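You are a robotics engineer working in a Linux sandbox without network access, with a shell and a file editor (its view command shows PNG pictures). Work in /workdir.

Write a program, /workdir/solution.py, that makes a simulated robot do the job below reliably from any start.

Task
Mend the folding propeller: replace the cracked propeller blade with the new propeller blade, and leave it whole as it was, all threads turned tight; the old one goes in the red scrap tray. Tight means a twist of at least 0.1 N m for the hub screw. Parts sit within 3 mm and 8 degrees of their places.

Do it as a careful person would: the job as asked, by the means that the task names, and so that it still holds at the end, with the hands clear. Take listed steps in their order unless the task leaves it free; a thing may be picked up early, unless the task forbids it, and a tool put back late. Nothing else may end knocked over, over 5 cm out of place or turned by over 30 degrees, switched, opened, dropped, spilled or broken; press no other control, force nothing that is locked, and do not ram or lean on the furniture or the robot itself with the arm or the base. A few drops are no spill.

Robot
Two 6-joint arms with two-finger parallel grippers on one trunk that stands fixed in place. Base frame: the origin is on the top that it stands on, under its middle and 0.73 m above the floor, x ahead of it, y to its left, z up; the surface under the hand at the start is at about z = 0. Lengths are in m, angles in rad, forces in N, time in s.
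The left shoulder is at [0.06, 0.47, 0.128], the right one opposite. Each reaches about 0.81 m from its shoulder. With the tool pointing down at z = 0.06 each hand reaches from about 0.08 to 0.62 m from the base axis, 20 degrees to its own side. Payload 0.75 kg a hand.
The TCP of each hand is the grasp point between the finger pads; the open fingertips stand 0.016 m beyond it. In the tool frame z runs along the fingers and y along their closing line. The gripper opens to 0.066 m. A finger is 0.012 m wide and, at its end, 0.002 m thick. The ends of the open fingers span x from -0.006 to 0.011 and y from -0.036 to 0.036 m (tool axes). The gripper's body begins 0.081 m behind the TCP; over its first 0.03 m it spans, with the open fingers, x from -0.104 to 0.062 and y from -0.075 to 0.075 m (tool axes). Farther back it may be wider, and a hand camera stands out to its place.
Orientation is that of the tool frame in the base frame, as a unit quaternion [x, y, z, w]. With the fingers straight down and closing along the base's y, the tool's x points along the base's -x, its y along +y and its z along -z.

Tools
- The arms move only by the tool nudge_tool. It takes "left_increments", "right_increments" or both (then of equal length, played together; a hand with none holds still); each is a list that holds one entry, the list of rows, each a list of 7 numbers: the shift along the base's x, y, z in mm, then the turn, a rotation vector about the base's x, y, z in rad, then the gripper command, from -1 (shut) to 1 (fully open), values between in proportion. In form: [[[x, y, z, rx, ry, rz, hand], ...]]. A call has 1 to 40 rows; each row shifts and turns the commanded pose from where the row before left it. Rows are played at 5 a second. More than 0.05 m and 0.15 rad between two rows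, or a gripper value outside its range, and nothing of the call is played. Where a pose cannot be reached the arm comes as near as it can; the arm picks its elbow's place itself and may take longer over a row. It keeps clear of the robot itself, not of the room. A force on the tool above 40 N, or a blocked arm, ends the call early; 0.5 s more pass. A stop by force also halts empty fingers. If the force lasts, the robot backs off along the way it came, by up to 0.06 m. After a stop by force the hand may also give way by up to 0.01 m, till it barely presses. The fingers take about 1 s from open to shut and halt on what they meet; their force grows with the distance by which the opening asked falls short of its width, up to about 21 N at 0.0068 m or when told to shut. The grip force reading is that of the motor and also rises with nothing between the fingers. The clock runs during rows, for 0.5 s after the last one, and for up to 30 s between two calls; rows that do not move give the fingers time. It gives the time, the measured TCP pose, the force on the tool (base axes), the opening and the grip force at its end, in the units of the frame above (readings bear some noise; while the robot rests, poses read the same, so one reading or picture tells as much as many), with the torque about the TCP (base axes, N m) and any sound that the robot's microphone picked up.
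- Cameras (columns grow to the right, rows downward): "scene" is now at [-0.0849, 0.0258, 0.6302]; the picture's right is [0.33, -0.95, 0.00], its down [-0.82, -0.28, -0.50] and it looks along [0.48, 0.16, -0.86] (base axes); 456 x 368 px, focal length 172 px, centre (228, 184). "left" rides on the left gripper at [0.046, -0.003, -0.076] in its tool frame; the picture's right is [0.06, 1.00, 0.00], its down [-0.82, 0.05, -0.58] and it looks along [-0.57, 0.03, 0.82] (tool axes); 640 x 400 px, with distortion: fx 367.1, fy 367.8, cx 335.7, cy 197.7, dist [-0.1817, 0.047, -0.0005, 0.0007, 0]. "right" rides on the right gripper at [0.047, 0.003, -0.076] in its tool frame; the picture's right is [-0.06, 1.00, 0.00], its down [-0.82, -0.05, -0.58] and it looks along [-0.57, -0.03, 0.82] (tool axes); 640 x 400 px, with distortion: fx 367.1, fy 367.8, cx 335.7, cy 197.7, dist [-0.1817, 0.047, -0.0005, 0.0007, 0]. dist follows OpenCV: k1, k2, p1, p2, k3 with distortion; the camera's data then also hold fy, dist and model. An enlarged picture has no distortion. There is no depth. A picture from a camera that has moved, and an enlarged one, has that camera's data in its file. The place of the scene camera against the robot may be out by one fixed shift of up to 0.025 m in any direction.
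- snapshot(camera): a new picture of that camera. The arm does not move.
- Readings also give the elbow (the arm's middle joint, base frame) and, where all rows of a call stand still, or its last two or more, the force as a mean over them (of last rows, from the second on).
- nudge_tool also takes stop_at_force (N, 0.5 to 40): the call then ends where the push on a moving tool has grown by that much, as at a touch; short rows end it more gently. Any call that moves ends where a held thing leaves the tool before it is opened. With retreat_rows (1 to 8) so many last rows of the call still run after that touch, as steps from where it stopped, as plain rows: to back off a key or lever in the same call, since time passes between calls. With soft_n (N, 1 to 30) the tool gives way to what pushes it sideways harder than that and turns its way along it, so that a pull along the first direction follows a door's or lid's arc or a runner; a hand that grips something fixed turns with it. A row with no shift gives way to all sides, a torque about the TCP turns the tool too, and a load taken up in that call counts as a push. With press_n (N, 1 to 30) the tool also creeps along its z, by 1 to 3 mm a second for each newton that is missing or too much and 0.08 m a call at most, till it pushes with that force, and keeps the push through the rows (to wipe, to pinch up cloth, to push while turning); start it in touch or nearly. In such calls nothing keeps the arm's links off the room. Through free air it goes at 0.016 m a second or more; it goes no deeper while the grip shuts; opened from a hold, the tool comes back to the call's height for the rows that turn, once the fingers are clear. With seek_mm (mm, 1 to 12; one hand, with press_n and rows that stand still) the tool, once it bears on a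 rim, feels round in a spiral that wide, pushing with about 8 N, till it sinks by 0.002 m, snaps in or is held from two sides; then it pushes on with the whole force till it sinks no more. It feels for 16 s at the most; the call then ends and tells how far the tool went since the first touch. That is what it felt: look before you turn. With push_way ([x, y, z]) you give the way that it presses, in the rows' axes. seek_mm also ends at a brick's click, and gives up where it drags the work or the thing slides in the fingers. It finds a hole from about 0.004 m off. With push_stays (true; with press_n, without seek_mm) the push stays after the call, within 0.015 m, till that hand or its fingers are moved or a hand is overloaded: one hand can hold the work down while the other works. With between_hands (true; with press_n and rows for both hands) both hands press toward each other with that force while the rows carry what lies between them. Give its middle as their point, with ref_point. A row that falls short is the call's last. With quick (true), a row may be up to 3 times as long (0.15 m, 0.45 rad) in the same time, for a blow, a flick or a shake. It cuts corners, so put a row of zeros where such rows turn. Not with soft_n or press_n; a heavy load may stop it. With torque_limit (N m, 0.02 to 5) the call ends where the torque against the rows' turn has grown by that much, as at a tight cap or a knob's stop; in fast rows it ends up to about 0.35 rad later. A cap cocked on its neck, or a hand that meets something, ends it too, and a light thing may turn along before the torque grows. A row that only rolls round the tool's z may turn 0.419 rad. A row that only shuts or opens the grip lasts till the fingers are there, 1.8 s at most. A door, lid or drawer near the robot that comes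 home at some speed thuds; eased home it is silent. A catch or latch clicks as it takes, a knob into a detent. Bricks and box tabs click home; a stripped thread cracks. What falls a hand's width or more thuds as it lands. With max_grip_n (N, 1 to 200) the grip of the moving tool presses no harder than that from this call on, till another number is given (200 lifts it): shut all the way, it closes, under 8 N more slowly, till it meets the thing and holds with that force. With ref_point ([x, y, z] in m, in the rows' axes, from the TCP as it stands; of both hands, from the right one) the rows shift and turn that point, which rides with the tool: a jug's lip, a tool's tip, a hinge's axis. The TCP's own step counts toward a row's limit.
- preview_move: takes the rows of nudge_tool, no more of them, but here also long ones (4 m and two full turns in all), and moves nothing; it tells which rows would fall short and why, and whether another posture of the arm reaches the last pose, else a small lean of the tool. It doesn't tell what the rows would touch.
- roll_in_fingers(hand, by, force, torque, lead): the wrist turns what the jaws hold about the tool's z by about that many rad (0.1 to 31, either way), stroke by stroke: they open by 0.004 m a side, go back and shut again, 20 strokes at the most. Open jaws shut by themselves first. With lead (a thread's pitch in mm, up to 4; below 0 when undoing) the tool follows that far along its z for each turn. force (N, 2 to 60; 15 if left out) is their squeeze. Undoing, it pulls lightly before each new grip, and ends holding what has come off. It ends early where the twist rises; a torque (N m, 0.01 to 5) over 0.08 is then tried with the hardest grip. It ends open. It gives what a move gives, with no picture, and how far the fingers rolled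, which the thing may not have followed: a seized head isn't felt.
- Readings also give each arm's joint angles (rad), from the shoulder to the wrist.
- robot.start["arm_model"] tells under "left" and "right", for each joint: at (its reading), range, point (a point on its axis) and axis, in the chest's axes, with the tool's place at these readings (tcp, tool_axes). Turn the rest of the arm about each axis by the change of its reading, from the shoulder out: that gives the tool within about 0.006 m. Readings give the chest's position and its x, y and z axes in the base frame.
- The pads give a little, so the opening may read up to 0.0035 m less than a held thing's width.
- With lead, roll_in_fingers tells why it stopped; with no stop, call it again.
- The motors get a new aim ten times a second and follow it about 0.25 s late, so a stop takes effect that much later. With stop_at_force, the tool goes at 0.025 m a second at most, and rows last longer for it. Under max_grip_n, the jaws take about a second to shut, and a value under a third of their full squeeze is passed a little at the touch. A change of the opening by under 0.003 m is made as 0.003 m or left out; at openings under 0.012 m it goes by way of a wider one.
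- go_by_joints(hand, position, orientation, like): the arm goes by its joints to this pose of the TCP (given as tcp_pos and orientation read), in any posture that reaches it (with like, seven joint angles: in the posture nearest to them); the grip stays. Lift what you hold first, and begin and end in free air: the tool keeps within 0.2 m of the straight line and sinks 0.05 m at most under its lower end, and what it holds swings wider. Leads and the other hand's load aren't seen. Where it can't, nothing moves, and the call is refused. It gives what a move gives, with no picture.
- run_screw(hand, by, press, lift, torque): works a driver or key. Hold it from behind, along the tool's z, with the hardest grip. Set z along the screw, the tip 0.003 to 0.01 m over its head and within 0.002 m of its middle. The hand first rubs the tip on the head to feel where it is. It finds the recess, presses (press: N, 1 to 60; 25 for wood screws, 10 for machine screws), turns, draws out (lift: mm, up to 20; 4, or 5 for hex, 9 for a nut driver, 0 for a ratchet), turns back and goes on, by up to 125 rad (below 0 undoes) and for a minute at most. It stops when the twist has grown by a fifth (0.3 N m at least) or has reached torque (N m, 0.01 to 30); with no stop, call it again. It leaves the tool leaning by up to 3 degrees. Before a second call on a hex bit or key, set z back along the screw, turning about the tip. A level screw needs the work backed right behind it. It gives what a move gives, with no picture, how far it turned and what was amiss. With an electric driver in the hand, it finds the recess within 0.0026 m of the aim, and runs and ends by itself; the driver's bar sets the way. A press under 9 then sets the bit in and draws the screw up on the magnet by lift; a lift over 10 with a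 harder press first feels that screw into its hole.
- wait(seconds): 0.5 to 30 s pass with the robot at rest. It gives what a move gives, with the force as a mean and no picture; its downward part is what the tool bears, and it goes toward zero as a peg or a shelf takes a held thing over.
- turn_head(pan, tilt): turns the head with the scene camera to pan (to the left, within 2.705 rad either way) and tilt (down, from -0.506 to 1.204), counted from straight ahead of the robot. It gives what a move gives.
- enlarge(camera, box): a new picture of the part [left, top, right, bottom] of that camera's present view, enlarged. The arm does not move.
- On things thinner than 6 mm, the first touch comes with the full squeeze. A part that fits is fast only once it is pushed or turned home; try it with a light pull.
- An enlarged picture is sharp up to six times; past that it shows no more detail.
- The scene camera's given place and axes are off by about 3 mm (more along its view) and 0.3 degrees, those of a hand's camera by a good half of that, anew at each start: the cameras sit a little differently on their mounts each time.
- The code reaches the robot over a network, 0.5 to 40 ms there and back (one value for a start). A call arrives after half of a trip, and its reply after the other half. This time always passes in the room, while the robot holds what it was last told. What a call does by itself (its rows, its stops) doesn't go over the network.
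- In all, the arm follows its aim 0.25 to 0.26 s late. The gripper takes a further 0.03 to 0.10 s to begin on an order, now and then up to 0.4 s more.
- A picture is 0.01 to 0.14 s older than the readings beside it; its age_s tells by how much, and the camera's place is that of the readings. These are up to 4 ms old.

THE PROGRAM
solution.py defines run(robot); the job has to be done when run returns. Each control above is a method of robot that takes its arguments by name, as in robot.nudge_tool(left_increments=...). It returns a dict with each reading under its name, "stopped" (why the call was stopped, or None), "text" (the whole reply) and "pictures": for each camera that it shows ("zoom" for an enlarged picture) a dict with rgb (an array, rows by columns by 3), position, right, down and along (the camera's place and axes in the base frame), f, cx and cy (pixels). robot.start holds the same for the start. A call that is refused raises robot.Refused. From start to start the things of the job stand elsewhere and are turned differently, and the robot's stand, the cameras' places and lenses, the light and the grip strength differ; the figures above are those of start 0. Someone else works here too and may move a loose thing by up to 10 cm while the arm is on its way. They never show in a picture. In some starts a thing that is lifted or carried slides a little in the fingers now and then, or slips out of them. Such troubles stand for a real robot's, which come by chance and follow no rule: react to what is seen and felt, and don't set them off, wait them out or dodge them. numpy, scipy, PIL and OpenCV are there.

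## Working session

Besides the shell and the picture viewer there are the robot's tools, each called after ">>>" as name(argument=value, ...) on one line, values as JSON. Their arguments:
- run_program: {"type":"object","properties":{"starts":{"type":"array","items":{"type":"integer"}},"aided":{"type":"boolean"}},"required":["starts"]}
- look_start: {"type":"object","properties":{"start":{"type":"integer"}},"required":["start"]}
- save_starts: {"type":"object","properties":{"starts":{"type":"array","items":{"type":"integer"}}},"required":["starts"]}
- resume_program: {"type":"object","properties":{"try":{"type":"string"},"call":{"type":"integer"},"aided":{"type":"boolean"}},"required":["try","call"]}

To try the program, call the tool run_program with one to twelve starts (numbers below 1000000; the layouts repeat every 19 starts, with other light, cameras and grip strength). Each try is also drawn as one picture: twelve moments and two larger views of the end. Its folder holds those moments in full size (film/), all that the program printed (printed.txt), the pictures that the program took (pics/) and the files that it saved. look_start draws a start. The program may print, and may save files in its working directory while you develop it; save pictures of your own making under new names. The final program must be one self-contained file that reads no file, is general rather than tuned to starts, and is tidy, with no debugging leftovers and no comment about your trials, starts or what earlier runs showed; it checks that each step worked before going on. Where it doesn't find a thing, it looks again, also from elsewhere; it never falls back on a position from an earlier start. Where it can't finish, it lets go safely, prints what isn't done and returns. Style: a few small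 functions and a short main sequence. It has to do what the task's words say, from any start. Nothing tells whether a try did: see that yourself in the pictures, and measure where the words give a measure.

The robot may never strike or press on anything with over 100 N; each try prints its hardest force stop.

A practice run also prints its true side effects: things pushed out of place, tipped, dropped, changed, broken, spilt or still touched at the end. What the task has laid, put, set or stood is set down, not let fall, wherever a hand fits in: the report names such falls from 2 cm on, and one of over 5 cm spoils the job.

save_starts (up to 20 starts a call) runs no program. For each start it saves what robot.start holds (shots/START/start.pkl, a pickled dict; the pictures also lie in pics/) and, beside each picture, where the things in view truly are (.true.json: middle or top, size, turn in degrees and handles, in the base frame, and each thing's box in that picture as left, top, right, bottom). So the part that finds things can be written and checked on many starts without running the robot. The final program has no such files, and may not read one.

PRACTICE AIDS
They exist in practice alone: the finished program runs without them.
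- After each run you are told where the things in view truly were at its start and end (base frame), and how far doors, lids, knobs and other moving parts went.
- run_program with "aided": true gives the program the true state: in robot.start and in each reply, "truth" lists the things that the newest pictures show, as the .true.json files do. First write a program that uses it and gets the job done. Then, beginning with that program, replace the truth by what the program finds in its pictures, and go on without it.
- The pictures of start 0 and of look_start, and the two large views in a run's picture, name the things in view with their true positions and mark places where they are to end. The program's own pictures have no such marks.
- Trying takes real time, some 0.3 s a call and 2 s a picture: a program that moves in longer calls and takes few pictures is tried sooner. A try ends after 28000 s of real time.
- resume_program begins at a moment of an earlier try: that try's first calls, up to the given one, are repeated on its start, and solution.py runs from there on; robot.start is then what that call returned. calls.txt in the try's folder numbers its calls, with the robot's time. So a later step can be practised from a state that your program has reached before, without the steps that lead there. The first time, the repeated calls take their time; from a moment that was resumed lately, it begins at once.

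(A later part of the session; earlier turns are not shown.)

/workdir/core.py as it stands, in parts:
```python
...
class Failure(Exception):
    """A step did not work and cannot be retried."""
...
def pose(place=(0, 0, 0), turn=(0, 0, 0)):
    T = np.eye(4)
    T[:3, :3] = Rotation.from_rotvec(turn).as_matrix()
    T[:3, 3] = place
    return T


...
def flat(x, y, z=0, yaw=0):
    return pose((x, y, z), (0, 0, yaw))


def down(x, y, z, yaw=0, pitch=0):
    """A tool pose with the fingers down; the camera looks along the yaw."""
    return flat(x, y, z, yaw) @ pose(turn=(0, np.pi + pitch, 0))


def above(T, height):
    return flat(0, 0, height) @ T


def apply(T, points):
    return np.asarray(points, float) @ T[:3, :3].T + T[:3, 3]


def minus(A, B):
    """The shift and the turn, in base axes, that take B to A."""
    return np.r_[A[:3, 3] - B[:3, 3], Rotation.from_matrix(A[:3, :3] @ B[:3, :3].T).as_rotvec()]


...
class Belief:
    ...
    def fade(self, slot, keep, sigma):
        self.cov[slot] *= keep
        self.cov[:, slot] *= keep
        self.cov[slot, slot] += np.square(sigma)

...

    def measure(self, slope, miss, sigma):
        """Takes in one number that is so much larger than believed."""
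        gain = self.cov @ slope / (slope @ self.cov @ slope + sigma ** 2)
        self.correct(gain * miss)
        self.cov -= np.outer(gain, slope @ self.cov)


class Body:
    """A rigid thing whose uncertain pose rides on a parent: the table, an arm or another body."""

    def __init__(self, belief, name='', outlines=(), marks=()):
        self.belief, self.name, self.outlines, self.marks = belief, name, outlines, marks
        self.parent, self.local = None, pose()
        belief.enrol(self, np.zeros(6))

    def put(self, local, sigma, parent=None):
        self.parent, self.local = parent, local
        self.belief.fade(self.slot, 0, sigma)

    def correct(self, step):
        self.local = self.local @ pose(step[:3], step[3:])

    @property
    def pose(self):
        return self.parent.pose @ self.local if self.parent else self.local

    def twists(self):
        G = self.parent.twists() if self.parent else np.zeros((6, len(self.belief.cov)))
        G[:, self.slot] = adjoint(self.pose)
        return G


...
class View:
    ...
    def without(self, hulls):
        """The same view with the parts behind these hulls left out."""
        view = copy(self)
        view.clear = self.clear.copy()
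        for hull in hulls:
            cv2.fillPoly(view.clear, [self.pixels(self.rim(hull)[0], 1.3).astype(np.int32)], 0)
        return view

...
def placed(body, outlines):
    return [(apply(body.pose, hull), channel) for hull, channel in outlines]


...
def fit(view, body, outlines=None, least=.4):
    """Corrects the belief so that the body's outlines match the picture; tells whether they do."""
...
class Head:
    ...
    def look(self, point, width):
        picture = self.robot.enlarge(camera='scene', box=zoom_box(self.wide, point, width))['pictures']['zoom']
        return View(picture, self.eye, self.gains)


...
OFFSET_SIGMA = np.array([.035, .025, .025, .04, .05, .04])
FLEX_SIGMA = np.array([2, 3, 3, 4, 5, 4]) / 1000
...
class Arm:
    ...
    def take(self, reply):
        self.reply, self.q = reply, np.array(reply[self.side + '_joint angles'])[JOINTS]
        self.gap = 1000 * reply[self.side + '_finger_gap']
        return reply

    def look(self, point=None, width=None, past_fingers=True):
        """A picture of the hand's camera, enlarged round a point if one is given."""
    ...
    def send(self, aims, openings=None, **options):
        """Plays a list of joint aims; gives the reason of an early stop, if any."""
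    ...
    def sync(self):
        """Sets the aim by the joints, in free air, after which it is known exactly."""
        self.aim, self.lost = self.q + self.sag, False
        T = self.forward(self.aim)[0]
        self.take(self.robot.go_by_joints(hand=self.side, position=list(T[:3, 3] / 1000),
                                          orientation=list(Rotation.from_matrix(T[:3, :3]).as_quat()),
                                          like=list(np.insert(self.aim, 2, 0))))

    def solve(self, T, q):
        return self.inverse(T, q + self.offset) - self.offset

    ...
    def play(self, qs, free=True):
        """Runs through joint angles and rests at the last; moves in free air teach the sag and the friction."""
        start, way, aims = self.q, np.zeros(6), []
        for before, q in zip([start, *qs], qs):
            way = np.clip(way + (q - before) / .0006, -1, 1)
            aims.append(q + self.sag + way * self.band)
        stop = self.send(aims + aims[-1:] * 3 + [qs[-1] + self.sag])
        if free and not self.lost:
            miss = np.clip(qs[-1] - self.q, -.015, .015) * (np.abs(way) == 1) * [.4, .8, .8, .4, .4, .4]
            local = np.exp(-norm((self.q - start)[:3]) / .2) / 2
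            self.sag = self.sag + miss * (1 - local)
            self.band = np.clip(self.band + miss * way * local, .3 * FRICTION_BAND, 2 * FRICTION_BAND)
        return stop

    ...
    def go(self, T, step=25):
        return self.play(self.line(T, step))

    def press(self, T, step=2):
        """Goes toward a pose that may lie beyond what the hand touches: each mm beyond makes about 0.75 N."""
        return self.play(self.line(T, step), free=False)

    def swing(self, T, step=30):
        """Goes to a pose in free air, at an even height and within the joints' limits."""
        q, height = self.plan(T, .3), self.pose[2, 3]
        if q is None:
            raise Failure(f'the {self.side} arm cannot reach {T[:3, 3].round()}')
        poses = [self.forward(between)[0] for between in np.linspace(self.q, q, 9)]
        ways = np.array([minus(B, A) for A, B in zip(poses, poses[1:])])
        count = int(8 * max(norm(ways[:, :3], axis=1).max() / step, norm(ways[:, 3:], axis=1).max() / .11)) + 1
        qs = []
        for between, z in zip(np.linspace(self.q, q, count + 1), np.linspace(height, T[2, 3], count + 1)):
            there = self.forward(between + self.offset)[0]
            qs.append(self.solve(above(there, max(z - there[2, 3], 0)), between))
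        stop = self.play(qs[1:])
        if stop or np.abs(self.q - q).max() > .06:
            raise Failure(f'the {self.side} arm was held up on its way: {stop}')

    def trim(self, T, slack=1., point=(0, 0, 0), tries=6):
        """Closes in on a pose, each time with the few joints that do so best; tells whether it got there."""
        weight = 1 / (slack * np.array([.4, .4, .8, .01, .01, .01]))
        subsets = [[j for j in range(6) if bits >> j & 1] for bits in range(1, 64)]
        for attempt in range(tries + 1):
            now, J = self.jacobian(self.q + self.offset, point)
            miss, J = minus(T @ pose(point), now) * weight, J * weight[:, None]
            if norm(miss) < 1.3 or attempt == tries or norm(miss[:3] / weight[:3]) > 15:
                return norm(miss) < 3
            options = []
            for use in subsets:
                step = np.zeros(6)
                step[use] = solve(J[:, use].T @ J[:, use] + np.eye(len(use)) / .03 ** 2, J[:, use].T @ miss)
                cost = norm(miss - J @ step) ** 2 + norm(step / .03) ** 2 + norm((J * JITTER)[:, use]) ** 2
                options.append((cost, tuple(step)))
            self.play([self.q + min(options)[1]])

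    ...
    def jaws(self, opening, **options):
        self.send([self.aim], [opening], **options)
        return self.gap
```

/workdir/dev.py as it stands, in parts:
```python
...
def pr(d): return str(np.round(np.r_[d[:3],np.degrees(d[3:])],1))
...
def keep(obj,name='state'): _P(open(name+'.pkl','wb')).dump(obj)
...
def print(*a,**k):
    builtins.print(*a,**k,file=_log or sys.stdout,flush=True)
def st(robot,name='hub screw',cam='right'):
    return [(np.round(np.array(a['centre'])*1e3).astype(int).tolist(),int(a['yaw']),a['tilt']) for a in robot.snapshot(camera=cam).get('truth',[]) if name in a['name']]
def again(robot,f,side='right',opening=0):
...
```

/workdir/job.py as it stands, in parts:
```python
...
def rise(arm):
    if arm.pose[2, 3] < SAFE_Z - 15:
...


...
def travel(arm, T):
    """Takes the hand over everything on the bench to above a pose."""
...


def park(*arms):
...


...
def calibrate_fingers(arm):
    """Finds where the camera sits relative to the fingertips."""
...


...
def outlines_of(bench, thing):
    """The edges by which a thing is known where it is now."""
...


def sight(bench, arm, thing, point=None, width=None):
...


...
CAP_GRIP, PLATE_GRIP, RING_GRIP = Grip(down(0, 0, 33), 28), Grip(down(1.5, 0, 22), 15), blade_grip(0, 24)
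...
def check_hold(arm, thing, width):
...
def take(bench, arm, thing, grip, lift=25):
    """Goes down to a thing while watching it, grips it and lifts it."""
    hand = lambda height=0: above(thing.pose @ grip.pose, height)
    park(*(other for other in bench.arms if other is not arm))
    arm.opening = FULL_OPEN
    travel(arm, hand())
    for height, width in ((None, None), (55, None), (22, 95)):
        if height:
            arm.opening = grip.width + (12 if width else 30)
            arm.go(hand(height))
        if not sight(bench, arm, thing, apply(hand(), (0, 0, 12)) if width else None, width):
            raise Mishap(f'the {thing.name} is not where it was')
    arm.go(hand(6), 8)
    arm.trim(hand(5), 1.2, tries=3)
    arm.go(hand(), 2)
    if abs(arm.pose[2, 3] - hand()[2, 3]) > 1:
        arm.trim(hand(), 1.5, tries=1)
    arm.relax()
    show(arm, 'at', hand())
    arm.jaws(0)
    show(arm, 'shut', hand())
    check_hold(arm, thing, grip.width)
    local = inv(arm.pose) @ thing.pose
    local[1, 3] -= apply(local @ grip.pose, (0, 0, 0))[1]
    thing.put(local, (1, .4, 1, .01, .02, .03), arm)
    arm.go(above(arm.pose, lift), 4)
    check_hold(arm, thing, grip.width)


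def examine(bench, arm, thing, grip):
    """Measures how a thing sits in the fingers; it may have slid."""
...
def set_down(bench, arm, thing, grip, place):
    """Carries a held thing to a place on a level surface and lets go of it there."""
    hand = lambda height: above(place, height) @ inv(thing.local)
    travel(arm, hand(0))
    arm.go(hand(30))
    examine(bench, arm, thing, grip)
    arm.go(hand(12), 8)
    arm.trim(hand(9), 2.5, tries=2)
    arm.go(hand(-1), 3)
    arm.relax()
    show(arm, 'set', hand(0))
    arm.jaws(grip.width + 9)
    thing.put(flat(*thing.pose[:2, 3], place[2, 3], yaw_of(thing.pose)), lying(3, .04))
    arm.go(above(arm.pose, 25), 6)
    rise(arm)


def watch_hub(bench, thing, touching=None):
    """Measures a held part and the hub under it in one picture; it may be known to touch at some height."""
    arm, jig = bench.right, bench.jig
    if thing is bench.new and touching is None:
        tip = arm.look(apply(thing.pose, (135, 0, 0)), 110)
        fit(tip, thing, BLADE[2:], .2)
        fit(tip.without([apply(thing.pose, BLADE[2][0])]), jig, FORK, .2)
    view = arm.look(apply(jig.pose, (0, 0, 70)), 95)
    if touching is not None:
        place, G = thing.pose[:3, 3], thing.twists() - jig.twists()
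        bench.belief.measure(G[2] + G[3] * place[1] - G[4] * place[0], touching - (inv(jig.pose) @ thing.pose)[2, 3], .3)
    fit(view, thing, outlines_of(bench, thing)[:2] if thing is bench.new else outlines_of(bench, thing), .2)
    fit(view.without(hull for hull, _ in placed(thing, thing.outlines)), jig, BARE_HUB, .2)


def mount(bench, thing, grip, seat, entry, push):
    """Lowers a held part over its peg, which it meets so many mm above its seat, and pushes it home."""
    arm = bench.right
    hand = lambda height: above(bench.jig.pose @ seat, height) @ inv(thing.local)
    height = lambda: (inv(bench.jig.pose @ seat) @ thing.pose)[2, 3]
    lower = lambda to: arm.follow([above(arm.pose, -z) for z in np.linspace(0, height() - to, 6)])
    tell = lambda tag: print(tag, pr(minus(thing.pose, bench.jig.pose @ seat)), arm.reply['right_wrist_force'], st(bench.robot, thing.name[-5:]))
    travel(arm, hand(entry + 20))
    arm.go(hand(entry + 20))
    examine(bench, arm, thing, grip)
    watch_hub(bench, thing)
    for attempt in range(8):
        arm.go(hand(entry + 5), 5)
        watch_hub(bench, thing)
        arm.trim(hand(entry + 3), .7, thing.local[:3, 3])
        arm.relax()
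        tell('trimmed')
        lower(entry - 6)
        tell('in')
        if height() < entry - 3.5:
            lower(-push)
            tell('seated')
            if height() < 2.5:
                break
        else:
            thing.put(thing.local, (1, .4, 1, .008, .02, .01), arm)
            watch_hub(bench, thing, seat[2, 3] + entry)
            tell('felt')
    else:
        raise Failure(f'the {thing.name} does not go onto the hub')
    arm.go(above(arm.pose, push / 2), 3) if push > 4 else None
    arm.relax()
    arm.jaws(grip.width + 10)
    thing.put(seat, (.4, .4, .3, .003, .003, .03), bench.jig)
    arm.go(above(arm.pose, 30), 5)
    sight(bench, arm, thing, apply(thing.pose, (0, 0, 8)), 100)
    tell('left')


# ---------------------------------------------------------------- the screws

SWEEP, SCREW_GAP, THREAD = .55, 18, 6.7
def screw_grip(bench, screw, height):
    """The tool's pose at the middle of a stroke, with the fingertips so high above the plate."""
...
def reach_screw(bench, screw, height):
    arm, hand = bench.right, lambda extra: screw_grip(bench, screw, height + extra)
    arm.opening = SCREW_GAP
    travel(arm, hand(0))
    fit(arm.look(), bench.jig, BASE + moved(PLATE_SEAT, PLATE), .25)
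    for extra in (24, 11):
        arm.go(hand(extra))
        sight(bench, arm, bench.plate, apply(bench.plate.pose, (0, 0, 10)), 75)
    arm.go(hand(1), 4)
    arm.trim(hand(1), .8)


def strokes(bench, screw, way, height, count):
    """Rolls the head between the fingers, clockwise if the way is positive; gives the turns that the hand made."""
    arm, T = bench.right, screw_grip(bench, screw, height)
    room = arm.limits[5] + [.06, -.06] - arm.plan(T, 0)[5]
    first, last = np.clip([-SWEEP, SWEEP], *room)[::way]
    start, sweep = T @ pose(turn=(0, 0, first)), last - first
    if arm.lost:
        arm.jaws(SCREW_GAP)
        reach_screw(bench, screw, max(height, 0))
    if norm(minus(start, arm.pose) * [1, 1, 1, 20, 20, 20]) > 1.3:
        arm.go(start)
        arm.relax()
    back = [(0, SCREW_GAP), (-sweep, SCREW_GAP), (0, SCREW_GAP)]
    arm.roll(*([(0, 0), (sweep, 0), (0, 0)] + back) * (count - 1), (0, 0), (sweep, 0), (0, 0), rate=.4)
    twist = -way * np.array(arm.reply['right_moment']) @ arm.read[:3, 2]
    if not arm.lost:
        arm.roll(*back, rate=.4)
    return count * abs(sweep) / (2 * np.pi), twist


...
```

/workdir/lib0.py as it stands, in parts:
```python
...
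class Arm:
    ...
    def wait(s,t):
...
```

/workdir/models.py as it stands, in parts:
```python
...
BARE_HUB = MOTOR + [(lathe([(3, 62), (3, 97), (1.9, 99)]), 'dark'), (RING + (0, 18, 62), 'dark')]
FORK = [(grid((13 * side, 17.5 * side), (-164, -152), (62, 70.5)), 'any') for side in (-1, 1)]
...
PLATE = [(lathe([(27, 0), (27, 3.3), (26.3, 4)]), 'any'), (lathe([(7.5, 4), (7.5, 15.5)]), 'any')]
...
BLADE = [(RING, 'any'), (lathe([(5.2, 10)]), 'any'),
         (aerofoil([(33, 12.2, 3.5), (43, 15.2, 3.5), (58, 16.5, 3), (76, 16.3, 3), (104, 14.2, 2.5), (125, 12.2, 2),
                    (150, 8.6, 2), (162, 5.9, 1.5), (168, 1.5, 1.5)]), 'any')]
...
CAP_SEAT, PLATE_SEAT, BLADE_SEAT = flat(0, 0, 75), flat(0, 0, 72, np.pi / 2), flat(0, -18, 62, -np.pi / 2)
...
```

```bash
cd /workdir; cut -c1-140 runs/077*/log.txt | tr -s ' '
```

```text
up [ 0.4 0.7 -3.7 -0.3 0.2 -0. ] [ -0.1 -14.7 -7. 0. 2.2 -0.1] [ 1.8 15.4 8.3 2.6 3.2 2.1]
down [ 0.1 -0.3 -0.6 -0.2 -0. -0.1] [ -0.1 -15.3 -7.1 0. 2.1 -0.1] [ 1.8 15.8 8.1 2.6 3.2 2.1]
trim 9 [ 0.1 -0.3 0.6 -0.3 0.1 0. ] [ -0.1 -16.3 -7.1 0.2 1.3 0.6] [ 1.8 13.9 8.1 2.3 4. 1.3]
peck [-0.2 -0.8 -1. -0.6 0.3 0. ]
up [ 0.6 0.9 0.3 0.1 0.1 -0. ] [ 0.1 -17.8 -4.6 -0.2 0.8 0.7] [ 2. 15.1 6.1 1.9 3.6 1.5]
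down [-0.6 0. -0.6 -0.2 0. -0. ] [ -0.3 -18.4 -4.5 0.2 0.4 0. ] [ 1.6 14.6 6.2 1.6 3.9 0.9]
trim 9 [-0.3 -0.4 0.4 -0.1 0.2 0.1] [ -0.3 -17.9 -4.5 -0.7 0.1 0.7] [ 1.6 13.3 6.2 1.1 4.4 1.1]
peck [-1.3 -1.8 -1.5 -0.4 0.4 0.1]
up [-0.3 -1.1 -1.5 -0.3 0.4 0. ] [ -0.3 -19.4 -4.9 -1.1 -1. 1.4] [ 1.6 12.4 6.4 1.4 3.8 1.5]
down [ 0.7 -0.4 0.4 0.1 -0.1 0.1] [ 0.1 -18.6 -5.5 -1.1 -0.4 2. ] [ 2. 13.1 5.9 1.4 3.3 2. ]
trim 9 [ 0.4 0.1 0.4 -0. 0.2 0. ] [ 0.1 -19.4 -5.5 0.3 0.3 2. ] [ 2. 13.4 5.9 2.7 3.2 2. ]
peck [0.6 0.4 1.1 0. 0.2 0. ]
up [ 0. -1.1 -0.1 -0. 0.2 -0. ] [ 0.6 -18.7 -6.7 -0.1 0.1 2.5] [ 2.4 12.8 6.8 3.1 3.1 2.5]
down [-0.3 -0.7 1.4 0.1 -0.1 0.1] [ 0.7 -16.4 -8.1 -0.1 0.3 3. ] [ 2.5 14.8 5.6 3.1 2.9 2.9]
trim 3 [ 0.3 0.1 0.5 -0. 0. -0. ] [ 0.7 -15.9 -8.1 -0.1 -0.1 3. ] [ 2.5 15.2 5.6 3.1 3.2 2.9]
peck [ 0.5 0.4 -1. -0.2 0.1 -0. ]
up [-0.4 0.1 -0.2 -0.1 0.1 -0.1] [ 0.5 -16.7 -7.3 -0.1 -0.8 2.5] [ 2.3 15.8 5. 3.1 2.7 2.5]
down [-0.8 0.3 -0.8 0.1 0.1 -0.1] [ 0.2 -16.7 -8.5 -0.1 -0.2 2.1] [ 2.5 15.9 4. 3.1 2.2 2.9]
trim 9 [ 0. 0.1 -1.1 -0.4 0.2 -0. ] [ 0.2 -18.9 -8.5 -1.1 -0.7 2.1] [ 2.5 13.1 4. 3.2 1.5 2.9]
peck [ 0.6 0.9 0.5 -0.3 0. -0. ]
up [ 0.5 -0.6 0.5 0.2 -0.3 -0.1] [ 0.5 -16.9 -10.6 -0.6 0.5 1.6] [ 2.3 11.6 5.6 3.5 2.5 3.3]
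down [ 0.7 1. 2.1 0.4 -0.1 0.1] [ 0.6 -15.9 -9. -1. 0.7 2.4] [ 2.5 12.5 7.1 3.2 2.3 2.5]
trim 2 [ 0. 0. 0.2 -0.3 0.4 -0.2] [ 0.6 -15.3 -9. -1. 1.2 1.6] [ 2.5 13. 7.1 3.2 2.8 1.8]
peck [-0. -0.7 -1. -0.6 0.4 -0.2]
up [ 0.1 1. 0.4 0.2 -0.1 0.1] [ 0.4 -15.3 -8.4 -1. 1.8 1.5] [ 2.3 13. 6.6 3.2 3.2 1.9]
down [-0.4 -0.4 -0.6 -0.3 0.1 0.1] [ 0.1 -16.2 -8. -1. 1. 1.5] [ 2.5 12.2 6.9 3.2 3.9 1.9]
trim 9 [ 0.5 0.2 0.2 -0.4 -0. -0.1] [ 0.1 -16.2 -8. -0.8 1.5 0.4] [ 2.5 12.1 6.9 2.8 4.4 2.9]
peck [ 0.1 -0.3 0.3 -0.3 -0. -0.1]
```

```bash
cd /workdir && sed -i 's/aims + aims\[-1:\] \* 3 + \[qs/aims + aims[-1:] + [qs/' core.py && cat > e.py <<'E'
def run(robot):
    b=again(robot,'070_start10/new.pkl');R=b.right;new=b.new;grip=RING_GRIP;seat=BLADE_SEAT
    new.outlines=b.old.outlines=BLADE;LOUD[0]=0
    for a in b.arms: b.belief.fade(a.slot,1,np.r_[OFFSET_SIGMA/5,FLEX_SIGMA]);b.belief.fade(a.eye.slot,1,[1,1,1,0,0,0])
    calibrate_fingers(R)
    new.put(inv(grip.pose),(1,.4,1,.01,.02,.03),R);R.sync()
    hand = lambda height,d=(0,0): flat(*d)@above(b.jig.pose @ seat, height) @ inv(new.local)
    def tell(tag): print(tag,'t%.0f'%R.reply['time_s'],pr(minus(new.pose,b.jig.pose@seat)),R.reply['right_wrist_force'],[s for s in st(robot,'er blade') if s[0][1]<-150])
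    R.go(hand(30));examine(b,R,new,grip);watch_hub(b,new)
    for d in [(1.3,0),(0,-1.3),(-1,1)]:
        R.go(hand(15),5);watch_hub(b,new);R.trim(hand(13,d),1.2,new.local[:3,3],2);R.press(above(R.pose,-5));tell('touch')
        r=R.take(robot.nudge_tool(right_increments=[[[0,0,0,0,0,0,-1]]*3],press_n=5,seek_mm=2.5));tell('seek');print(r['text'][:420])
        R.aim,R.lost=R.q+R.sag,True
        R.go(above(R.pose,22),4);R.sync();examine(b,R,new,grip)
E
./mk
```

```text
(no output)
```

>>> resume_program(try="070_start10", call=332, aided=true)

```text
start 10: the program ran to its end; ended at 664 s after 63 calls; force stops 0; side effects: pr blade1 is still touched; picture: runs/078_start10/film.png
truly, at the start (base frame, m): propeller blade middle [0.305, -0.004, 0.067], turned 90.0 degrees; propeller blade middle [0.228, 0.184, 0.005], turned 71.0 degrees; hub plate middle [0.305, -0.1, 0.08], turned -90.0 degrees; spinner cap middle [0.305, -0.1, 0.094], turned -90.0 degrees; cracked propeller blade middle [0.305, -0.196, 0.067], turned -90.0 degrees; scrap top [0.42, 0.12, 0.004], turned -90.0 degrees; red scrap tray middle [0.42, 0.12, 0.011], turned -90.0 degrees; screw block middle [0.4, -0.156, 0.004], turned -108.0 degrees; cross screwdriver middle [0.143, -0.237, 0.015], turned 109.0 degrees; propeller leaflet middle [0.583, -0.066, 0.133], turned -89.0 degrees; camera lens middle [0.41, 0.355, 0.015], turned -90.0 degrees; lens cap middle [0.225, 0.355, 0.006], turned -90.0 degrees; gimbal yoke middle [0.57, -0.43, 0.033], turned -92.0 degrees
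truly, at the end (base frame, m): propeller blade middle [0.305, -0.004, 0.067], turned 90.0 degrees; propeller blade middle [0.293, -0.192, 0.09], turned -90.0 degrees; hub plate middle [0.346, -0.437, 0.008], turned -89.0 degrees; hub screw middle [0.345, -0.42, 0.008], turned -125.0 degrees; spinner cap middle [0.424, -0.377, 0.018], turned -90.0 degrees; cracked propeller blade middle [0.423, 0.118, 0.009], turned -91.0 degrees; scrap top [0.42, 0.12, 0.004], turned -90.0 degrees; screw block middle [0.4, -0.156, 0.004], turned -108.0 degrees; cross screwdriver middle [0.143, -0.237, 0.015], turned 109.0 degrees; lens cap middle [0.225, 0.355, 0.006], turned -90.0 degrees; camera lens middle [0.41, 0.355, 0.015], turned -90.0 degrees; large silver thumb nut middle [0.225, 0.43, 0.007], turned -90.0 degrees; survey camera middle [0.41, 0.465, 0.022], turned -90.0 degrees; red scrap tray middle [0.42, 0.12, 0.011], turned -90.0 degrees; pan motor middle [0.225, 0.505, 0.01], turned -90.0 degrees; propeller leaflet middle [0.583, -0.066, 0.133], turned -89.0 degrees
```

```bash
cd /workdir; cut -c1-300 runs/078*/log.txt | tr -s ' ' | grep -v "^left\|^right_\|^$"
```

```text
in hand [-0.8 0.1 0.2 -0. -0.2 -1.2]
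touch t592 [ 1.9 0.1 9.5 -0.4 -0.2 0.1] [-5.9, -8.2, -1.7] [([306, -196, 77], -91, 0)]
seek t609 [ 0. -0.4 6.6 0.2 -1.2 1.3] [3.0, 5.9, 3.8] [([306, -196, 78], -89, 3)]
time_s: 609.1
in hand [-0.3 0.1 -0.1 -0.1 2.6 -1.2]
touch t622 [ 0.3 -0.9 8.2 -0.5 -0. 0.2] [-1.9, -0.9, -0.8] [([305, -197, 76], -90, 0)]
 !! right t631.3 stopped in row 3 (right hand): it sank and bears again, or is held from two sides; the commanded pose is now t 
seek t631 [ 1.2 -0.3 0.1 0.8 -0.8 0. ] [0.4, 1.1, 0.9] [([304, -196, 67], -90, 1)]
time_s: 631.3
in hand [-0.1 0.1 0.2 -0.2 3.8 -1.2]
touch t644 [-1. 1.4 8.9 -0.4 0.2 -0.1] [4.0, 4.7, 1.1] [([303, -194, 77], -91, 0)]
seek t658 [-6.8 3.9 8.5 0.7 -0.9 0.7] [-2.7, -6.9, 6.6] [([298, -192, 77], -90, 1)]
time_s: 658.3
in hand [ 0.2 0.1 -0.2 -0.3 5.2 -1.2]
```

```bash
cd /workdir && python3 - <<'E'
s=open('core.py').read()
def rep(a,b):
    global s
    assert a in s,a
    s=s.replace(a,b)
a=s.index("\n    def measure(self");b=s.index("\n\nclass Body")
s=s[:a]+s[b:]
rep("def trim(self, T, slack=1., point=(0, 0, 0), tries=6):","def trim(self, T, slack=1., point=(0, 0, 0), tries=3):")
rep("np.array([.4, .4, .8, .01, .01, .01])","np.array([.4, .4, 1.3, .015, .015, .007])")
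rep('''    def swing(self''','''    def wiggle(self, size=3):
        """Circles the aim, which frees the joints from their friction and lets a part slide off a chamfer."""
        T = self.pose
        steps = [self.solve(flat(size * np.cos(a), size * np.sin(a)) @ T, self.q) - self.q for a in np.arange(8) * np.pi / 2]
        self.send([self.aim + step + np.sign(step) * self.band * .7 for step in steps] + [self.aim])

    def swing(self''')
open('core.py','w').write(s)
s=open('job.py').read()
a=s.index('def watch_hub');b=s.index('def mount')
s=s[:a]+'''def watch_hub(bench, thing):
    """Measures a held part and the hub under it in one picture, and a blade's tip against its fork."""
    arm, jig = bench.right, bench.jig
    if thing is bench.new:
        tip = arm.look(apply(thing.pose, (135, 0, 0)), 110)
        fit(tip, thing, BLADE[2:], .2)
        fit(tip.without([apply(thing.pose, BLADE[2][0])]), jig, FORK, .2)
    view = arm.look(apply(jig.pose, (0, 0, 70)), 95)
    fit(view, thing, BLADE[:2] if thing is bench.new else outlines_of(bench, thing), .2)
    fit(view.without(hull for hull, _ in placed(thing, thing.outlines)), jig, BARE_HUB, .2)


'''+s[b:]
open('job.py','w').write(s)
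E
cat > e.py <<'E'
def run(robot):
    b=again(robot,'070_start10/new.pkl');R=b.right;new=b.new;grip=RING_GRIP;seat=BLADE_SEAT
    new.outlines=b.old.outlines=BLADE;LOUD[0]=0
    for a in b.arms: b.belief.fade(a.slot,1,np.r_[OFFSET_SIGMA/5,FLEX_SIGMA]);b.belief.fade(a.eye.slot,1,[1,1,1,0,0,0])
    calibrate_fingers(R)
    new.put(inv(grip.pose),(1,.4,1,.01,.02,.03),R);R.sync()
    hand = lambda height,d=(0,0): flat(*d)@above(b.jig.pose @ seat, height) @ inv(new.local)
    rel=lambda:minus(new.pose,b.jig.pose@seat)
    def tell(tag): return '%s %s %s'%(tag,pr(rel()),[s for s in st(robot,'er blade') if s[0][1]<-150][0])
    R.go(hand(30));examine(b,R,new,grip);watch_hub(b,new)
    for i in range(12):
        R.go(hand(15),5);new.put(new.local,(.3,.1,.3,.003,.015,.005),R);watch_hub(b,new);R.trim(hand(12.5),.9,new.local[:3,3]);o=pr(rel()[:3]);
        R.press(above(R.pose,4-rel()[2]));o+=tell(' press')
        R.wiggle();o+=tell(' wig');print(o)
    examine(b,R,new,grip)
E
./mk
```

```text
(no output)
```

>>> resume_program(try="070_start10", call=332, aided=true)

```text
start 10: the program ran to its end; ended at 713 s after 148 calls; force stops 0; side effects: pr blade1 is still touched; picture: runs/079_start10/film.png
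truly, at the start (base frame, m): propeller blade middle [0.305, -0.004, 0.067], turned 90.0 degrees; propeller blade middle [0.228, 0.184, 0.005], turned 71.0 degrees; hub plate middle [0.305, -0.1, 0.08], turned -90.0 degrees; spinner cap middle [0.305, -0.1, 0.094], turned -90.0 degrees; cracked propeller blade middle [0.305, -0.196, 0.067], turned -90.0 degrees; scrap top [0.42, 0.12, 0.004], turned -90.0 degrees; red scrap tray middle [0.42, 0.12, 0.011], turned -90.0 degrees; screw block middle [0.4, -0.156, 0.004], turned -108.0 degrees; cross screwdriver middle [0.143, -0.237, 0.015], turned 109.0 degrees; propeller leaflet middle [0.583, -0.066, 0.133], turned -89.0 degrees; camera lens middle [0.41, 0.355, 0.015], turned -90.0 degrees; lens cap middle [0.225, 0.355, 0.006], turned -90.0 degrees; gimbal yoke middle [0.57, -0.43, 0.033], turned -92.0 degrees
truly, at the end (base frame, m): propeller blade middle [0.305, -0.004, 0.067], turned 90.0 degrees; propeller blade middle [0.305, -0.195, 0.076], turned -91.0 degrees; hub plate middle [0.346, -0.437, 0.008], turned -89.0 degrees; hub screw middle [0.345, -0.42, 0.008], turned -125.0 degrees; hub screw middle [0.346, -0.456, 0.008], turned 123.0 degrees; spinner cap middle [0.424, -0.377, 0.018], turned -90.0 degrees; cracked propeller blade middle [0.423, 0.118, 0.009], turned -91.0 degrees; scrap top [0.42, 0.12, 0.004], turned -90.0 degrees; screw block middle [0.4, -0.156, 0.004], turned -108.0 degrees; cross screwdriver middle [0.143, -0.237, 0.015], turned 109.0 degrees; lens cap middle [0.225, 0.355, 0.006], turned -90.0 degrees; camera lens middle [0.41, 0.355, 0.015], turned -90.0 degrees; large silver thumb nut middle [0.225, 0.43, 0.007], turned -90.0 degrees; survey camera middle [0.41, 0.465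, 0.022], turned -90.0 degrees; propeller leaflet middle [0.583, -0.066, 0.133], turned -89.0 degrees; red scrap tray middle [0.42, 0.12, 0.011], turned -90.0 degrees
```

```bash
cd /workdir; cut -c1-300 runs/079*/log.txt | tr -s ' '
```

```text
in hand [-0.8 0.1 0.2 -0. -0.2 -1.2]
[-0.2 -0.7 12.1] press [ 0.4 -0.6 3.6 1. 0. -0.1] ([305, -196, 70], -90, 2) wig [ 0.6 -1. 3. 1. 0.1 -0.1] ([304, -196, 70], -90, 2)
[-0.2 -0.1 11.9] press [ 0.1 0.5 6.8 0.1 -0.1 0. ] ([304, -195, 74], -90, 1) wig [ 0.2 -0.1 3.6 0. -0.2 -0.1] ([304, -196, 71], -90, 1)
[ 0.4 0.1 12.8] press [-0.3 -0.8 3. -0.2 -0.1 0. ] ([304, -196, 71], -90, 1) wig [-0.3 -0.8 2.4 -0.1 -0.1 -0.1] ([304, -196, 70], -90, 1)
[-0.1 -0.3 12.8] press [-0.5 -0.8 2.6 -0.4 0.1 0.2] ([304, -196, 71], -90, 1) wig [ 0. -0.7 3.5 -0.2 -0.1 0.3] ([305, -196, 71], -90, 1)
[-0.1 0.1 12.3] press [-0.3 -0.2 7.5 0.1 0.1 -0.1] ([304, -196, 75], -91, 1) wig [ 0.1 0.5 8.3 0.4 -0.1 0. ] ([305, -195, 74], -90, 1)
[-0.1 0.3 13.4] press [-0.5 -0.9 1.2 -0.2 -0.1 -0. ] ([304, -196, 69], -90, 1) wig [-0.9 -0.4 1.4 -0.3 -0.1 0.1] ([304, -196, 69], -90, 0)
[ 0.6 0.1 12.8] press [-0.6 -0.9 3.8 -0.4 0.2 0.1] ([304, -196, 71], -90, 0) wig [-0. -0.4 1.8 -0.7 -0. 0.3] ([305, -196, 70], -90, 0)
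[-0.1 0. 12.3] press [ 0.3 0.4 3.7 -0.4 -0. -0.2] ([304, -195, 71], -91, 0) wig [-0.2 -0.4 2.3 -0.2 -0.2 -0. ] ([304, -196, 69], -91, 0)
[ 0. -0.4 10.9] press [ 0.2 -0.1 7.3 -0.4 0.1 0.2] ([305, -196, 75], -90, 0) wig [ 0.2 -0.1 7.6 0.2 -0.2 0.2] ([305, -196, 75], -90, 1)
[ 0. -0.4 11.8] press [ 0.5 -0.4 2.1 -0.6 0.2 0.1] ([305, -196, 70], -91, 0) wig [ 0.1 -0.9 2.2 -0.4 0.1 0.1] ([304, -196, 70], -90, 0)
[ 0.1 -0.3 13.2] press [ 0.2 -0. 7.8 0. -0.1 0.2] ([305, -196, 75], -90, 1) wig [-0.7 0.2 7.6 0.2 -0.2 0.2] ([305, -196, 75], -90, 1)
[ 0.1 0.2 12.6] press [ 0.4 0.6 7.1 0.2 -0.1 -0.1] ([305, -195, 76], -91, 0) wig [ 0.3 0.6 7.4 0.5 -0.2 -0. ] ([305, -195, 76], -91, 0)
in hand [-1.1 0.1 0. -0.1 -1.6 -2.1]
```

```bash
cd /workdir && python3 - <<'E'
s=open('job.py').read()
def rep(a,b):
    global s
    assert a in s,a
    s=s.replace(a,b)
a=s.index('def mount');b=s.index('# ---------------------------------------------------------------- the screws')
s=s[:a]+'''def mount(bench, thing, grip, seat, entry, push):
    """Lowers a held part over its peg, which it meets so many mm above its seat, and pushes it home."""
    arm = bench.right
    hand = lambda height: above(bench.jig.pose @ seat, height) @ inv(thing.local)
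    height = lambda: (inv(bench.jig.pose @ seat) @ thing.pose)[2, 3]
    tell = lambda tag: print(tag, pr(minus(thing.pose, bench.jig.pose @ seat)), arm.reply['right_wrist_force'], st(bench.robot, thing.name[-5:])[-2:])
    travel(arm, hand(entry + 20))
    arm.go(hand(entry + 20))
    examine(bench, arm, thing, grip)
    watch_hub(bench, thing)
    for attempt in range(14):
        aside = .35 * np.sqrt(attempt) * np.array([-np.sin(2.4 * attempt - 2.4), -np.cos(2.4 * attempt - 2.4)])
        arm.go(hand(entry + 5), 5)
        check_hold(arm, thing, grip.width)
        thing.put(thing.local, (.3, .1, .3, .003, .015, .005), arm)
        watch_hub(bench, thing)
        arm.trim(flat(*aside) @ hand(entry + 3), .9, thing.local[:3, 3])
        arm.press(above(arm.pose, entry - 7 - height()))
        arm.wiggle()
        tell('in')
        if height() < entry - 4.5:
            arm.press(above(arm.pose, -push - height()), 3)
            tell('seated')
            if height() < 3:
                break
    else:
        raise Failure(f'the {thing.name} does not go onto the hub')
    arm.press(arm.pose)
    arm.jaws(grip.width + 10)
    thing.put(seat, (.4, .4, .3, .003, .003, .03), bench.jig)
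    arm.go(above(arm.pose, 30), 5)
    sight(bench, arm, thing, apply(thing.pose, (0, 0, 8)), 100)
    tell('left')


'''+s[b:]
rep('''    arm.trim(hand(5), 1.2, tries=3)
    arm.go(hand(), 2)
    if abs(arm.pose[2, 3] - hand()[2, 3]) > 1:
        arm.trim(hand(), 1.5, tries=1)
    arm.relax()
''','''    arm.trim(hand(5), 1.5, tries=2)
    arm.press(hand())
    if abs(arm.pose[2, 3] - hand()[2, 3]) > 1.2:
        arm.trim(hand(), 1, tries=1)
''')
rep('''    arm.go(hand(-1), 3)
    arm.relax()
''','''    arm.press(hand(-1.5), 3)
''')
rep('''    if norm(minus(start, arm.pose) * [1, 1, 1, 20, 20, 20]) > 1.3:
        arm.go(start)
        arm.relax()
''','''    if norm(minus(start, arm.pose) * [1, 1, .7, 20, 20, 20]) > 1.:
        arm.press(start, 25) if height < .5 else arm.go(start)
''')
rep("arm.read[:3, 2]","arm.pose[:3, 2]")
rep("    arm.trim(hand(1), .8)\n","    arm.trim(hand(1))\n")
open('job.py','w').write(s)
E
cat >> dev.py <<'E'
class Eye:
    def __init__(s,T): s.pose=T
ND=[0]
def dump(b,view,screw,tag):
    ND[0]+=1;v=dict(view.__dict__);v['eye']=view.eye.pose;v.pop('channels',0);v.pop('colours',0);v['image']=np.clip(v['image'],0,255).astype(np.uint8)
    t=st(b.robot);pickle.dump(dict(view=v,plate=b.plate.pose,screw=screw.local.copy(),truth=t,tag=tag),open('d%03d.pkl'%ND[0],'wb'));return t
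E
cat > e.py <<'E'
def tighten(bench, screw):
    reach_screw(bench, screw, THREAD - 2);R=bench.right
    turns, firm = 0, 0
    while firm < 4 and turns < THREAD + 3.5:
        near = turns > THREAD - 1.5
        made, twist = strokes(bench, screw, 1, max(THREAD - 2.5 - turns, -2), 2 if near else 4)
        turns, firm = turns + made, firm + (twist > .09)
        v=R.look(apply(bench.plate.pose,(screw.local[0,3]*.7,0,8)),60);fit(v,bench.plate,PLATE,.2)
        print('  %.1f tw %.2f' % (turns, twist), pr(minus(R.pose, screw_grip(bench, screw, 0))[:3]), dump(bench,v,screw,'work'))
    screw.local[2, 3] = 4
def side(b):
    R=b.right;travel(R,b.jig.pose@down(-45,0,140,0));R.go(b.jig.pose@down(-45,0,115,0));v=R.look(apply(b.plate.pose,(0,0,8)),75);fit(v,b.plate,PLATE,.2);dump(b,v,b.screws[0],'side')
def run(robot):
    b=again(robot,'070_start10/new.pkl');R=b.right;new=b.new;grip=RING_GRIP;seat=BLADE_SEAT
    new.outlines=b.old.outlines=BLADE;LOUD[0]=0
    for a in b.arms: b.belief.fade(a.slot,1,np.r_[OFFSET_SIGMA/5,FLEX_SIGMA]);b.belief.fade(a.eye.slot,1,[1,1,1,0,0,0])
    calibrate_fingers(R)
    new.put(inv(grip.pose),(1,.4,1,.01,.02,.03),R);R.sync()
    mount(b,new,grip,seat,9.7,2)
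    for s in b.screws: s.local[2,3]=11
    take(b,R,b.plate,PLATE_GRIP)
    mount(b,b.plate,PLATE_GRIP,PLATE_SEAT,27,2)
    print(st(robot),robot.wait(seconds=.5)['time_s']);keep(b,'tighten')
    side(b)
    for s in b.screws: tighten(b,s);rise(R)
    side(b)
    print(robot.wait(seconds=.5)['time_s']);keep(b,'cap_on');LOUD[0]=1
    take(b,R,b.cap,CAP_GRIP)
    mount(b,b.cap,CAP_GRIP,CAP_SEAT,24,12)
    park(R)
E
./mk
```

```text
(no output)
```

>>> resume_program(try="070_start10", call=332, aided=true)

```text
start 10: the program ran to its end; ended at 1361 s after 548 calls; force stops 0; side effects: none; picture: runs/080_start10/film.png
truly, at the start (base frame, m): propeller blade middle [0.305, -0.004, 0.067], turned 90.0 degrees; propeller blade middle [0.228, 0.184, 0.005], turned 71.0 degrees; hub plate middle [0.305, -0.1, 0.08], turned -90.0 degrees; spinner cap middle [0.305, -0.1, 0.094], turned -90.0 degrees; cracked propeller blade middle [0.305, -0.196, 0.067], turned -90.0 degrees; scrap top [0.42, 0.12, 0.004], turned -90.0 degrees; red scrap tray middle [0.42, 0.12, 0.011], turned -90.0 degrees; screw block middle [0.4, -0.156, 0.004], turned -108.0 degrees; cross screwdriver middle [0.143, -0.237, 0.015], turned 109.0 degrees; propeller leaflet middle [0.583, -0.066, 0.133], turned -89.0 degrees; camera lens middle [0.41, 0.355, 0.015], turned -90.0 degrees; lens cap middle [0.225, 0.355, 0.006], turned -90.0 degrees; gimbal yoke middle [0.57, -0.43, 0.033], turned -92.0 degrees
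truly, at the end (base frame, m): propeller blade middle [0.305, -0.004, 0.067], turned 90.0 degrees; propeller blade middle [0.304, -0.196, 0.067], turned -91.0 degrees; hub plate middle [0.305, -0.1, 0.08], turned -88.0 degrees; spinner cap middle [0.305, -0.1, 0.094], turned -90.0 degrees; cracked propeller blade middle [0.423, 0.118, 0.009], turned -91.0 degrees; scrap top [0.42, 0.12, 0.004], turned -90.0 degrees; lens cap middle [0.225, 0.355, 0.006], turned -90.0 degrees; camera lens middle [0.41, 0.355, 0.015], turned -90.0 degrees; large silver thumb nut middle [0.225, 0.43, 0.007], turned -90.0 degrees; cross screwdriver middle [0.143, -0.237, 0.015], turned 109.0 degrees; survey camera middle [0.41, 0.465, 0.022], turned -90.0 degrees; pan motor middle [0.225, 0.505, 0.01], turned -90.0 degrees; screw block middle [0.4, -0.156, 0.004], turned -108.0 degrees; red scrap tray middle [0.42, 0.12, 0.011], turned -90.0 degrees; gimbal yoke middle [0.57, -0.43, 0.033], turned -92.0 degrees; gimbal mounting plate middle [0.31, 0.63, 0.024], turned -90.0 degrees
```

```bash
cd /workdir; grep -v '^  fit.*True' runs/080*/log.txt | cut -c1-170  | tr -s ' '
```

```text
in hand [-0.8 0.1 0.2 -0. -0.2 -1.2]
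in [ 0.4 -0.1 2.2 -0.7 -0. -0. ] [0.0, -1.7, -3.1] [([304, -196, 70], -91, 0), ([423, 118, 9], -91, 0)]
seated [-0.1 -0.4 -1.7 -0.5 -0.1 -0. ] [-2.8, -5.2, -2.5] [([304, -196, 67], -91, 0), ([423, 118, 9], -91, 0)]
left [-0.1 -0.1 -0.1 0. -0. -1. ] [2.2, 4.1, 1.3] [([304, -196, 67], -91, 0), ([423, 118, 9], -91, 0)]
at r t624 [-0.8 -0.1 -0.2 -0.1 0.2 0.2] F [ 0. -0.6 -3.8] gap 27.0 
shut r t625 [-0.8 -0.4 -0.2 -0.1 0.2 0.1] F [ 0.4 -0.7 0. ] gap 13.7 
in hand [-0.2 -0. 0.1 0.2 1.1 -1.1]
in [-0.3 0.3 17.5 -0.2 0.2 -0.1] [0.5, 1.5, -3.0] [([305, -100, 99], -91, 1)]
seated [ 0.7 1. -0.9 -0.1 0. -0. ] [-3.6, -4.9, -3.0] [([305, -100, 80], -91, 1)]
left [ 0.1 0.3 -0.1 -0. -0. -0. ] [1.8, 3.3, -0.8] [([305, -100, 80], -91, 0)]
[([305, -82, 79], -127, 0), ([305, -118, 79], 123, 0)] 653.8
 0.7 tw 0.06 [ 0. -0.1 2.6] [([305, -82, 79], -127, 0), ([305, -118, 78], -126, 0)]
 1.4 tw 0.02 [ 0.1 -0.4 2.9] [([305, -82, 79], -127, 0), ([305, -118, 77], -15, 0)]
 2.1 tw 0.00 [ 0.1 -0.2 3.3] [([305, -82, 79], -127, 0), ([305, -118, 77], 100, 0)]
 2.8 tw 0.02 [ 0.1 -0.2 4.2] [([305, -82, 79], -127, 0), ([305, -118, 76], -146, 0)]
 3.5 tw -0.04 [-0.1 1.1 4.1] [([305, -82, 79], -127, 0), ([305, -118, 75], -35, 0)]
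 4.2 tw 0.01 [-0.5 -0.1 2. ] [([305, -82, 79], -127, 0), ([305, -118, 74], 73, 0)]
 4.9 tw 0.06 [-0.6 0.3 0.8] [([305, -82, 79], -127, 0), ([305, -118, 74], -173, 0)]
 5.6 tw 0.07 [-0.4 0.7 0.5] [([305, -82, 79], -127, 0), ([305, -118, 73], -60, 0)]
 6.0 tw 0.06 [-0.2 0.9 0.4] [([305, -82, 79], -127, 0), ([305, -118, 73], 175, 0)]
 6.3 tw 0.14 [-0.5 1. 0.4] [([305, -82, 79], -127, 0), ([305, -118, 73], 94, 0)]
 6.7 tw 0.09 [-0.5 1.2 0.3] [([305, -82, 79], -127, 0), ([305, -118, 72], 54, 0)]
 7.0 tw 0.16 [-1. 2.2 0.2] [([305, -82, 79], -127, 0), ([305, -118, 72], 32, 0)]
 7.4 tw 0.13 [-0.1 1.2 0.3] [([305, -82, 79], -127, 0), ([305, -118, 72], 32, 0)]
 7.7 tw 0.06 [-0.2 1.5 0.3] [([305, -82, 79], -127, 0), ([305, -118, 72], 32, 0)]
 8.1 tw 0.09 [-0.4 1.6 -0.1] [([305, -82, 79], -127, 0), ([305, -118, 73], 32, 0)]
 8.4 tw 0.04 [-1.1 1. 0.2] [([305, -82, 79], -127, 0), ([305, -118, 72], 32, 0)]
 8.8 tw 0.03 [-0.3 1.6 1.2] [([305, -82, 79], -127, 0), ([305, -118, 73], 32, 0)]
 9.1 tw 0.01 [-0.7 1.3 -0. ] [([305, -82, 79], -127, 0), ([305, -118, 73], 32, 0)]
 9.5 tw 0.10 [-0.5 1.4 0.3] [([305, -82, 79], -127, 0), ([305, -118, 72], 32, 0)]
 0.6 tw 0.05 [-0.5 -1. 3.8] [([305, -82, 78], 20, 0), ([305, -118, 73], 32, 0)]
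 1.2 tw 0.07 [ 0.1 -0. 3.7] [([305, -82, 77], 152, 0), ([305, -118, 73], 32, 0)]
 1.8 tw 0.01 [-0.5 -0.2 3.9] [([305, -82, 77], -60, 0), ([305, -118, 73], 32, 0)]
 2.4 tw 0.00 [-0.6 0. 2.4] [([305, -82, 76], 72, 0), ([305, -118, 73], 32, 0)]
 3.0 tw -0.04 [-0. 0.2 2.5] [([305, -82, 76], -146, 0), ([305, -118, 73], 32, 0)]
 3.6 tw -0.00 [ 0.1 -0. 2.2] [([305, -82, 75], -1, 0), ([305, -118, 73], 32, 0)]
 4.2 tw 0.12 [ 0.2 -0.3 1.3] [([305, -82, 74], 142, 0), ([305, -118, 73], 32, 0)]
 4.8 tw 0.05 [0.5 0.1 1.3] [([305, -82, 74], -72, 0), ([305, -118, 73], 32, 0)]
 5.4 tw -0.00 [0.4 0.6 0.8] [([305, -82, 73], 71, 0)]
 5.7 tw 0.03 [-1.9 2.9 0. ] [([305, -82, 73], -42, 0), ([305, -118, 72], 33, 0)]
 6.0 tw -0.01 [0.3 1.3 0.6] [([305, -82, 73], -119, 0)]
 !! right t1043.6 stopped in row 15 (right hand): the held thing left the tool; the commanded pose is now the measured one 
 6.3 tw -0.01 [-0.1 6.1 1.5] []
 !! right t1067.8 stopped in row 15 (right hand): the held thing left the tool; the commanded pose is now the measured one 
 6.6 tw 0.01 [0.5 5.6 0.9] []
 !! right t1090.7 stopped in row 15 (right hand): the held thing left the tool; the commanded pose is now the measured one 
 6.9 tw 0.01 [-4.1 4.9 0.9] []
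 7.2 tw 0.03 [-0.6 0.4 -0.4] [([305, -82, 73], 167, 0), ([305, -118, 73], 33, 0)]
 7.5 tw 0.11 [-1.2 0.3 -0.3] [([305, -82, 73], 164, 0), ([305, -118, 73], 33, 0)]
 !! right t1131.1 stopped in row 15 (right hand): the held thing left the tool; the commanded pose is now the measured one 
 7.8 tw 0.02 [-4.3 4.8 1.1] []
 !! right t1153.7 stopped in row 15 (right hand): the held thing left the tool; the commanded pose is now the measured one 
 8.1 tw 0.03 [-2.1 6.2 1.9] []
 8.4 tw 0.08 [-0.4 -0.7 -0.2] [([305, -82, 73], 160, 0), ([305, -118, 73], 34, 0)]
 !! right t1185.9 stopped in row 15 (right hand): the held thing left the tool; the commanded pose is now the measured one 
 8.7 tw 0.05 [0.2 6.1 1.5] []
 !! right t1205.3 stopped in row 5 (right hand): the held thing left the tool; the commanded pose is now the measured one 
 9.0 tw 0.06 [-3.1 5.7 0.2] []
 !! right t1226.8 stopped in row 4 (right hand): the held thing left the tool; the commanded pose is now the measured one 
 9.3 tw -0.01 [-3.8 5.7 0.3] []
 9.6 tw 0.13 [-0. 0.4 0.3] [([305, -82, 73], 159, 0), ([305, -118, 73], 35, 0)]
 !! right t1259.7 stopped in row 15 (right hand): the held thing left the tool; the commanded pose is now the measured one 
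 9.9 tw 0.06 [0.4 6.1 0.9] []
 !! right t1284.3 stopped in row 15 (right hand): the held thing left the tool; the commanded pose is now the measured one 
 10.2 tw -0.01 [2.5 5.4 2.1] []
 !! right t1302.5 stopped in row 4 (right hand): the held thing left the tool; the commanded pose is now the measured one 
 10.5 tw -0.01 [-4.1 4.8 -0.6] []
1314.0
at r t1328 [ 0.8 -0.2 -0.6 -0. -0.1 0.1] F [ 6.9 1.5 -0.9] gap 40.0 
shut r t1329 [ 0.3 0. -0.6 0. 0. 0.1] F [2.9 1.2 0. ] gap 25.7 
in hand [-1.6 0.3 1.9 0. -0.7 0.2]
in [-0.7 -1.5 13.9 -0.1 -0.5 -0.1] [-0.9, -1.8, -3.5] [([305, -102, 108], -90, 0)]
 !! right t1351.2 snap
seated [-0.5 1.2 -0.8 0.9 -1.1 0.1] [-2.2, -2.7, 12.0] [([305, -100, 94], -90, 0)]
left [-0.1 0.2 0. -0. -0. -0. ] [5.9, 7.3, 0.6] [([305, -100, 94], -90, 0)]
```

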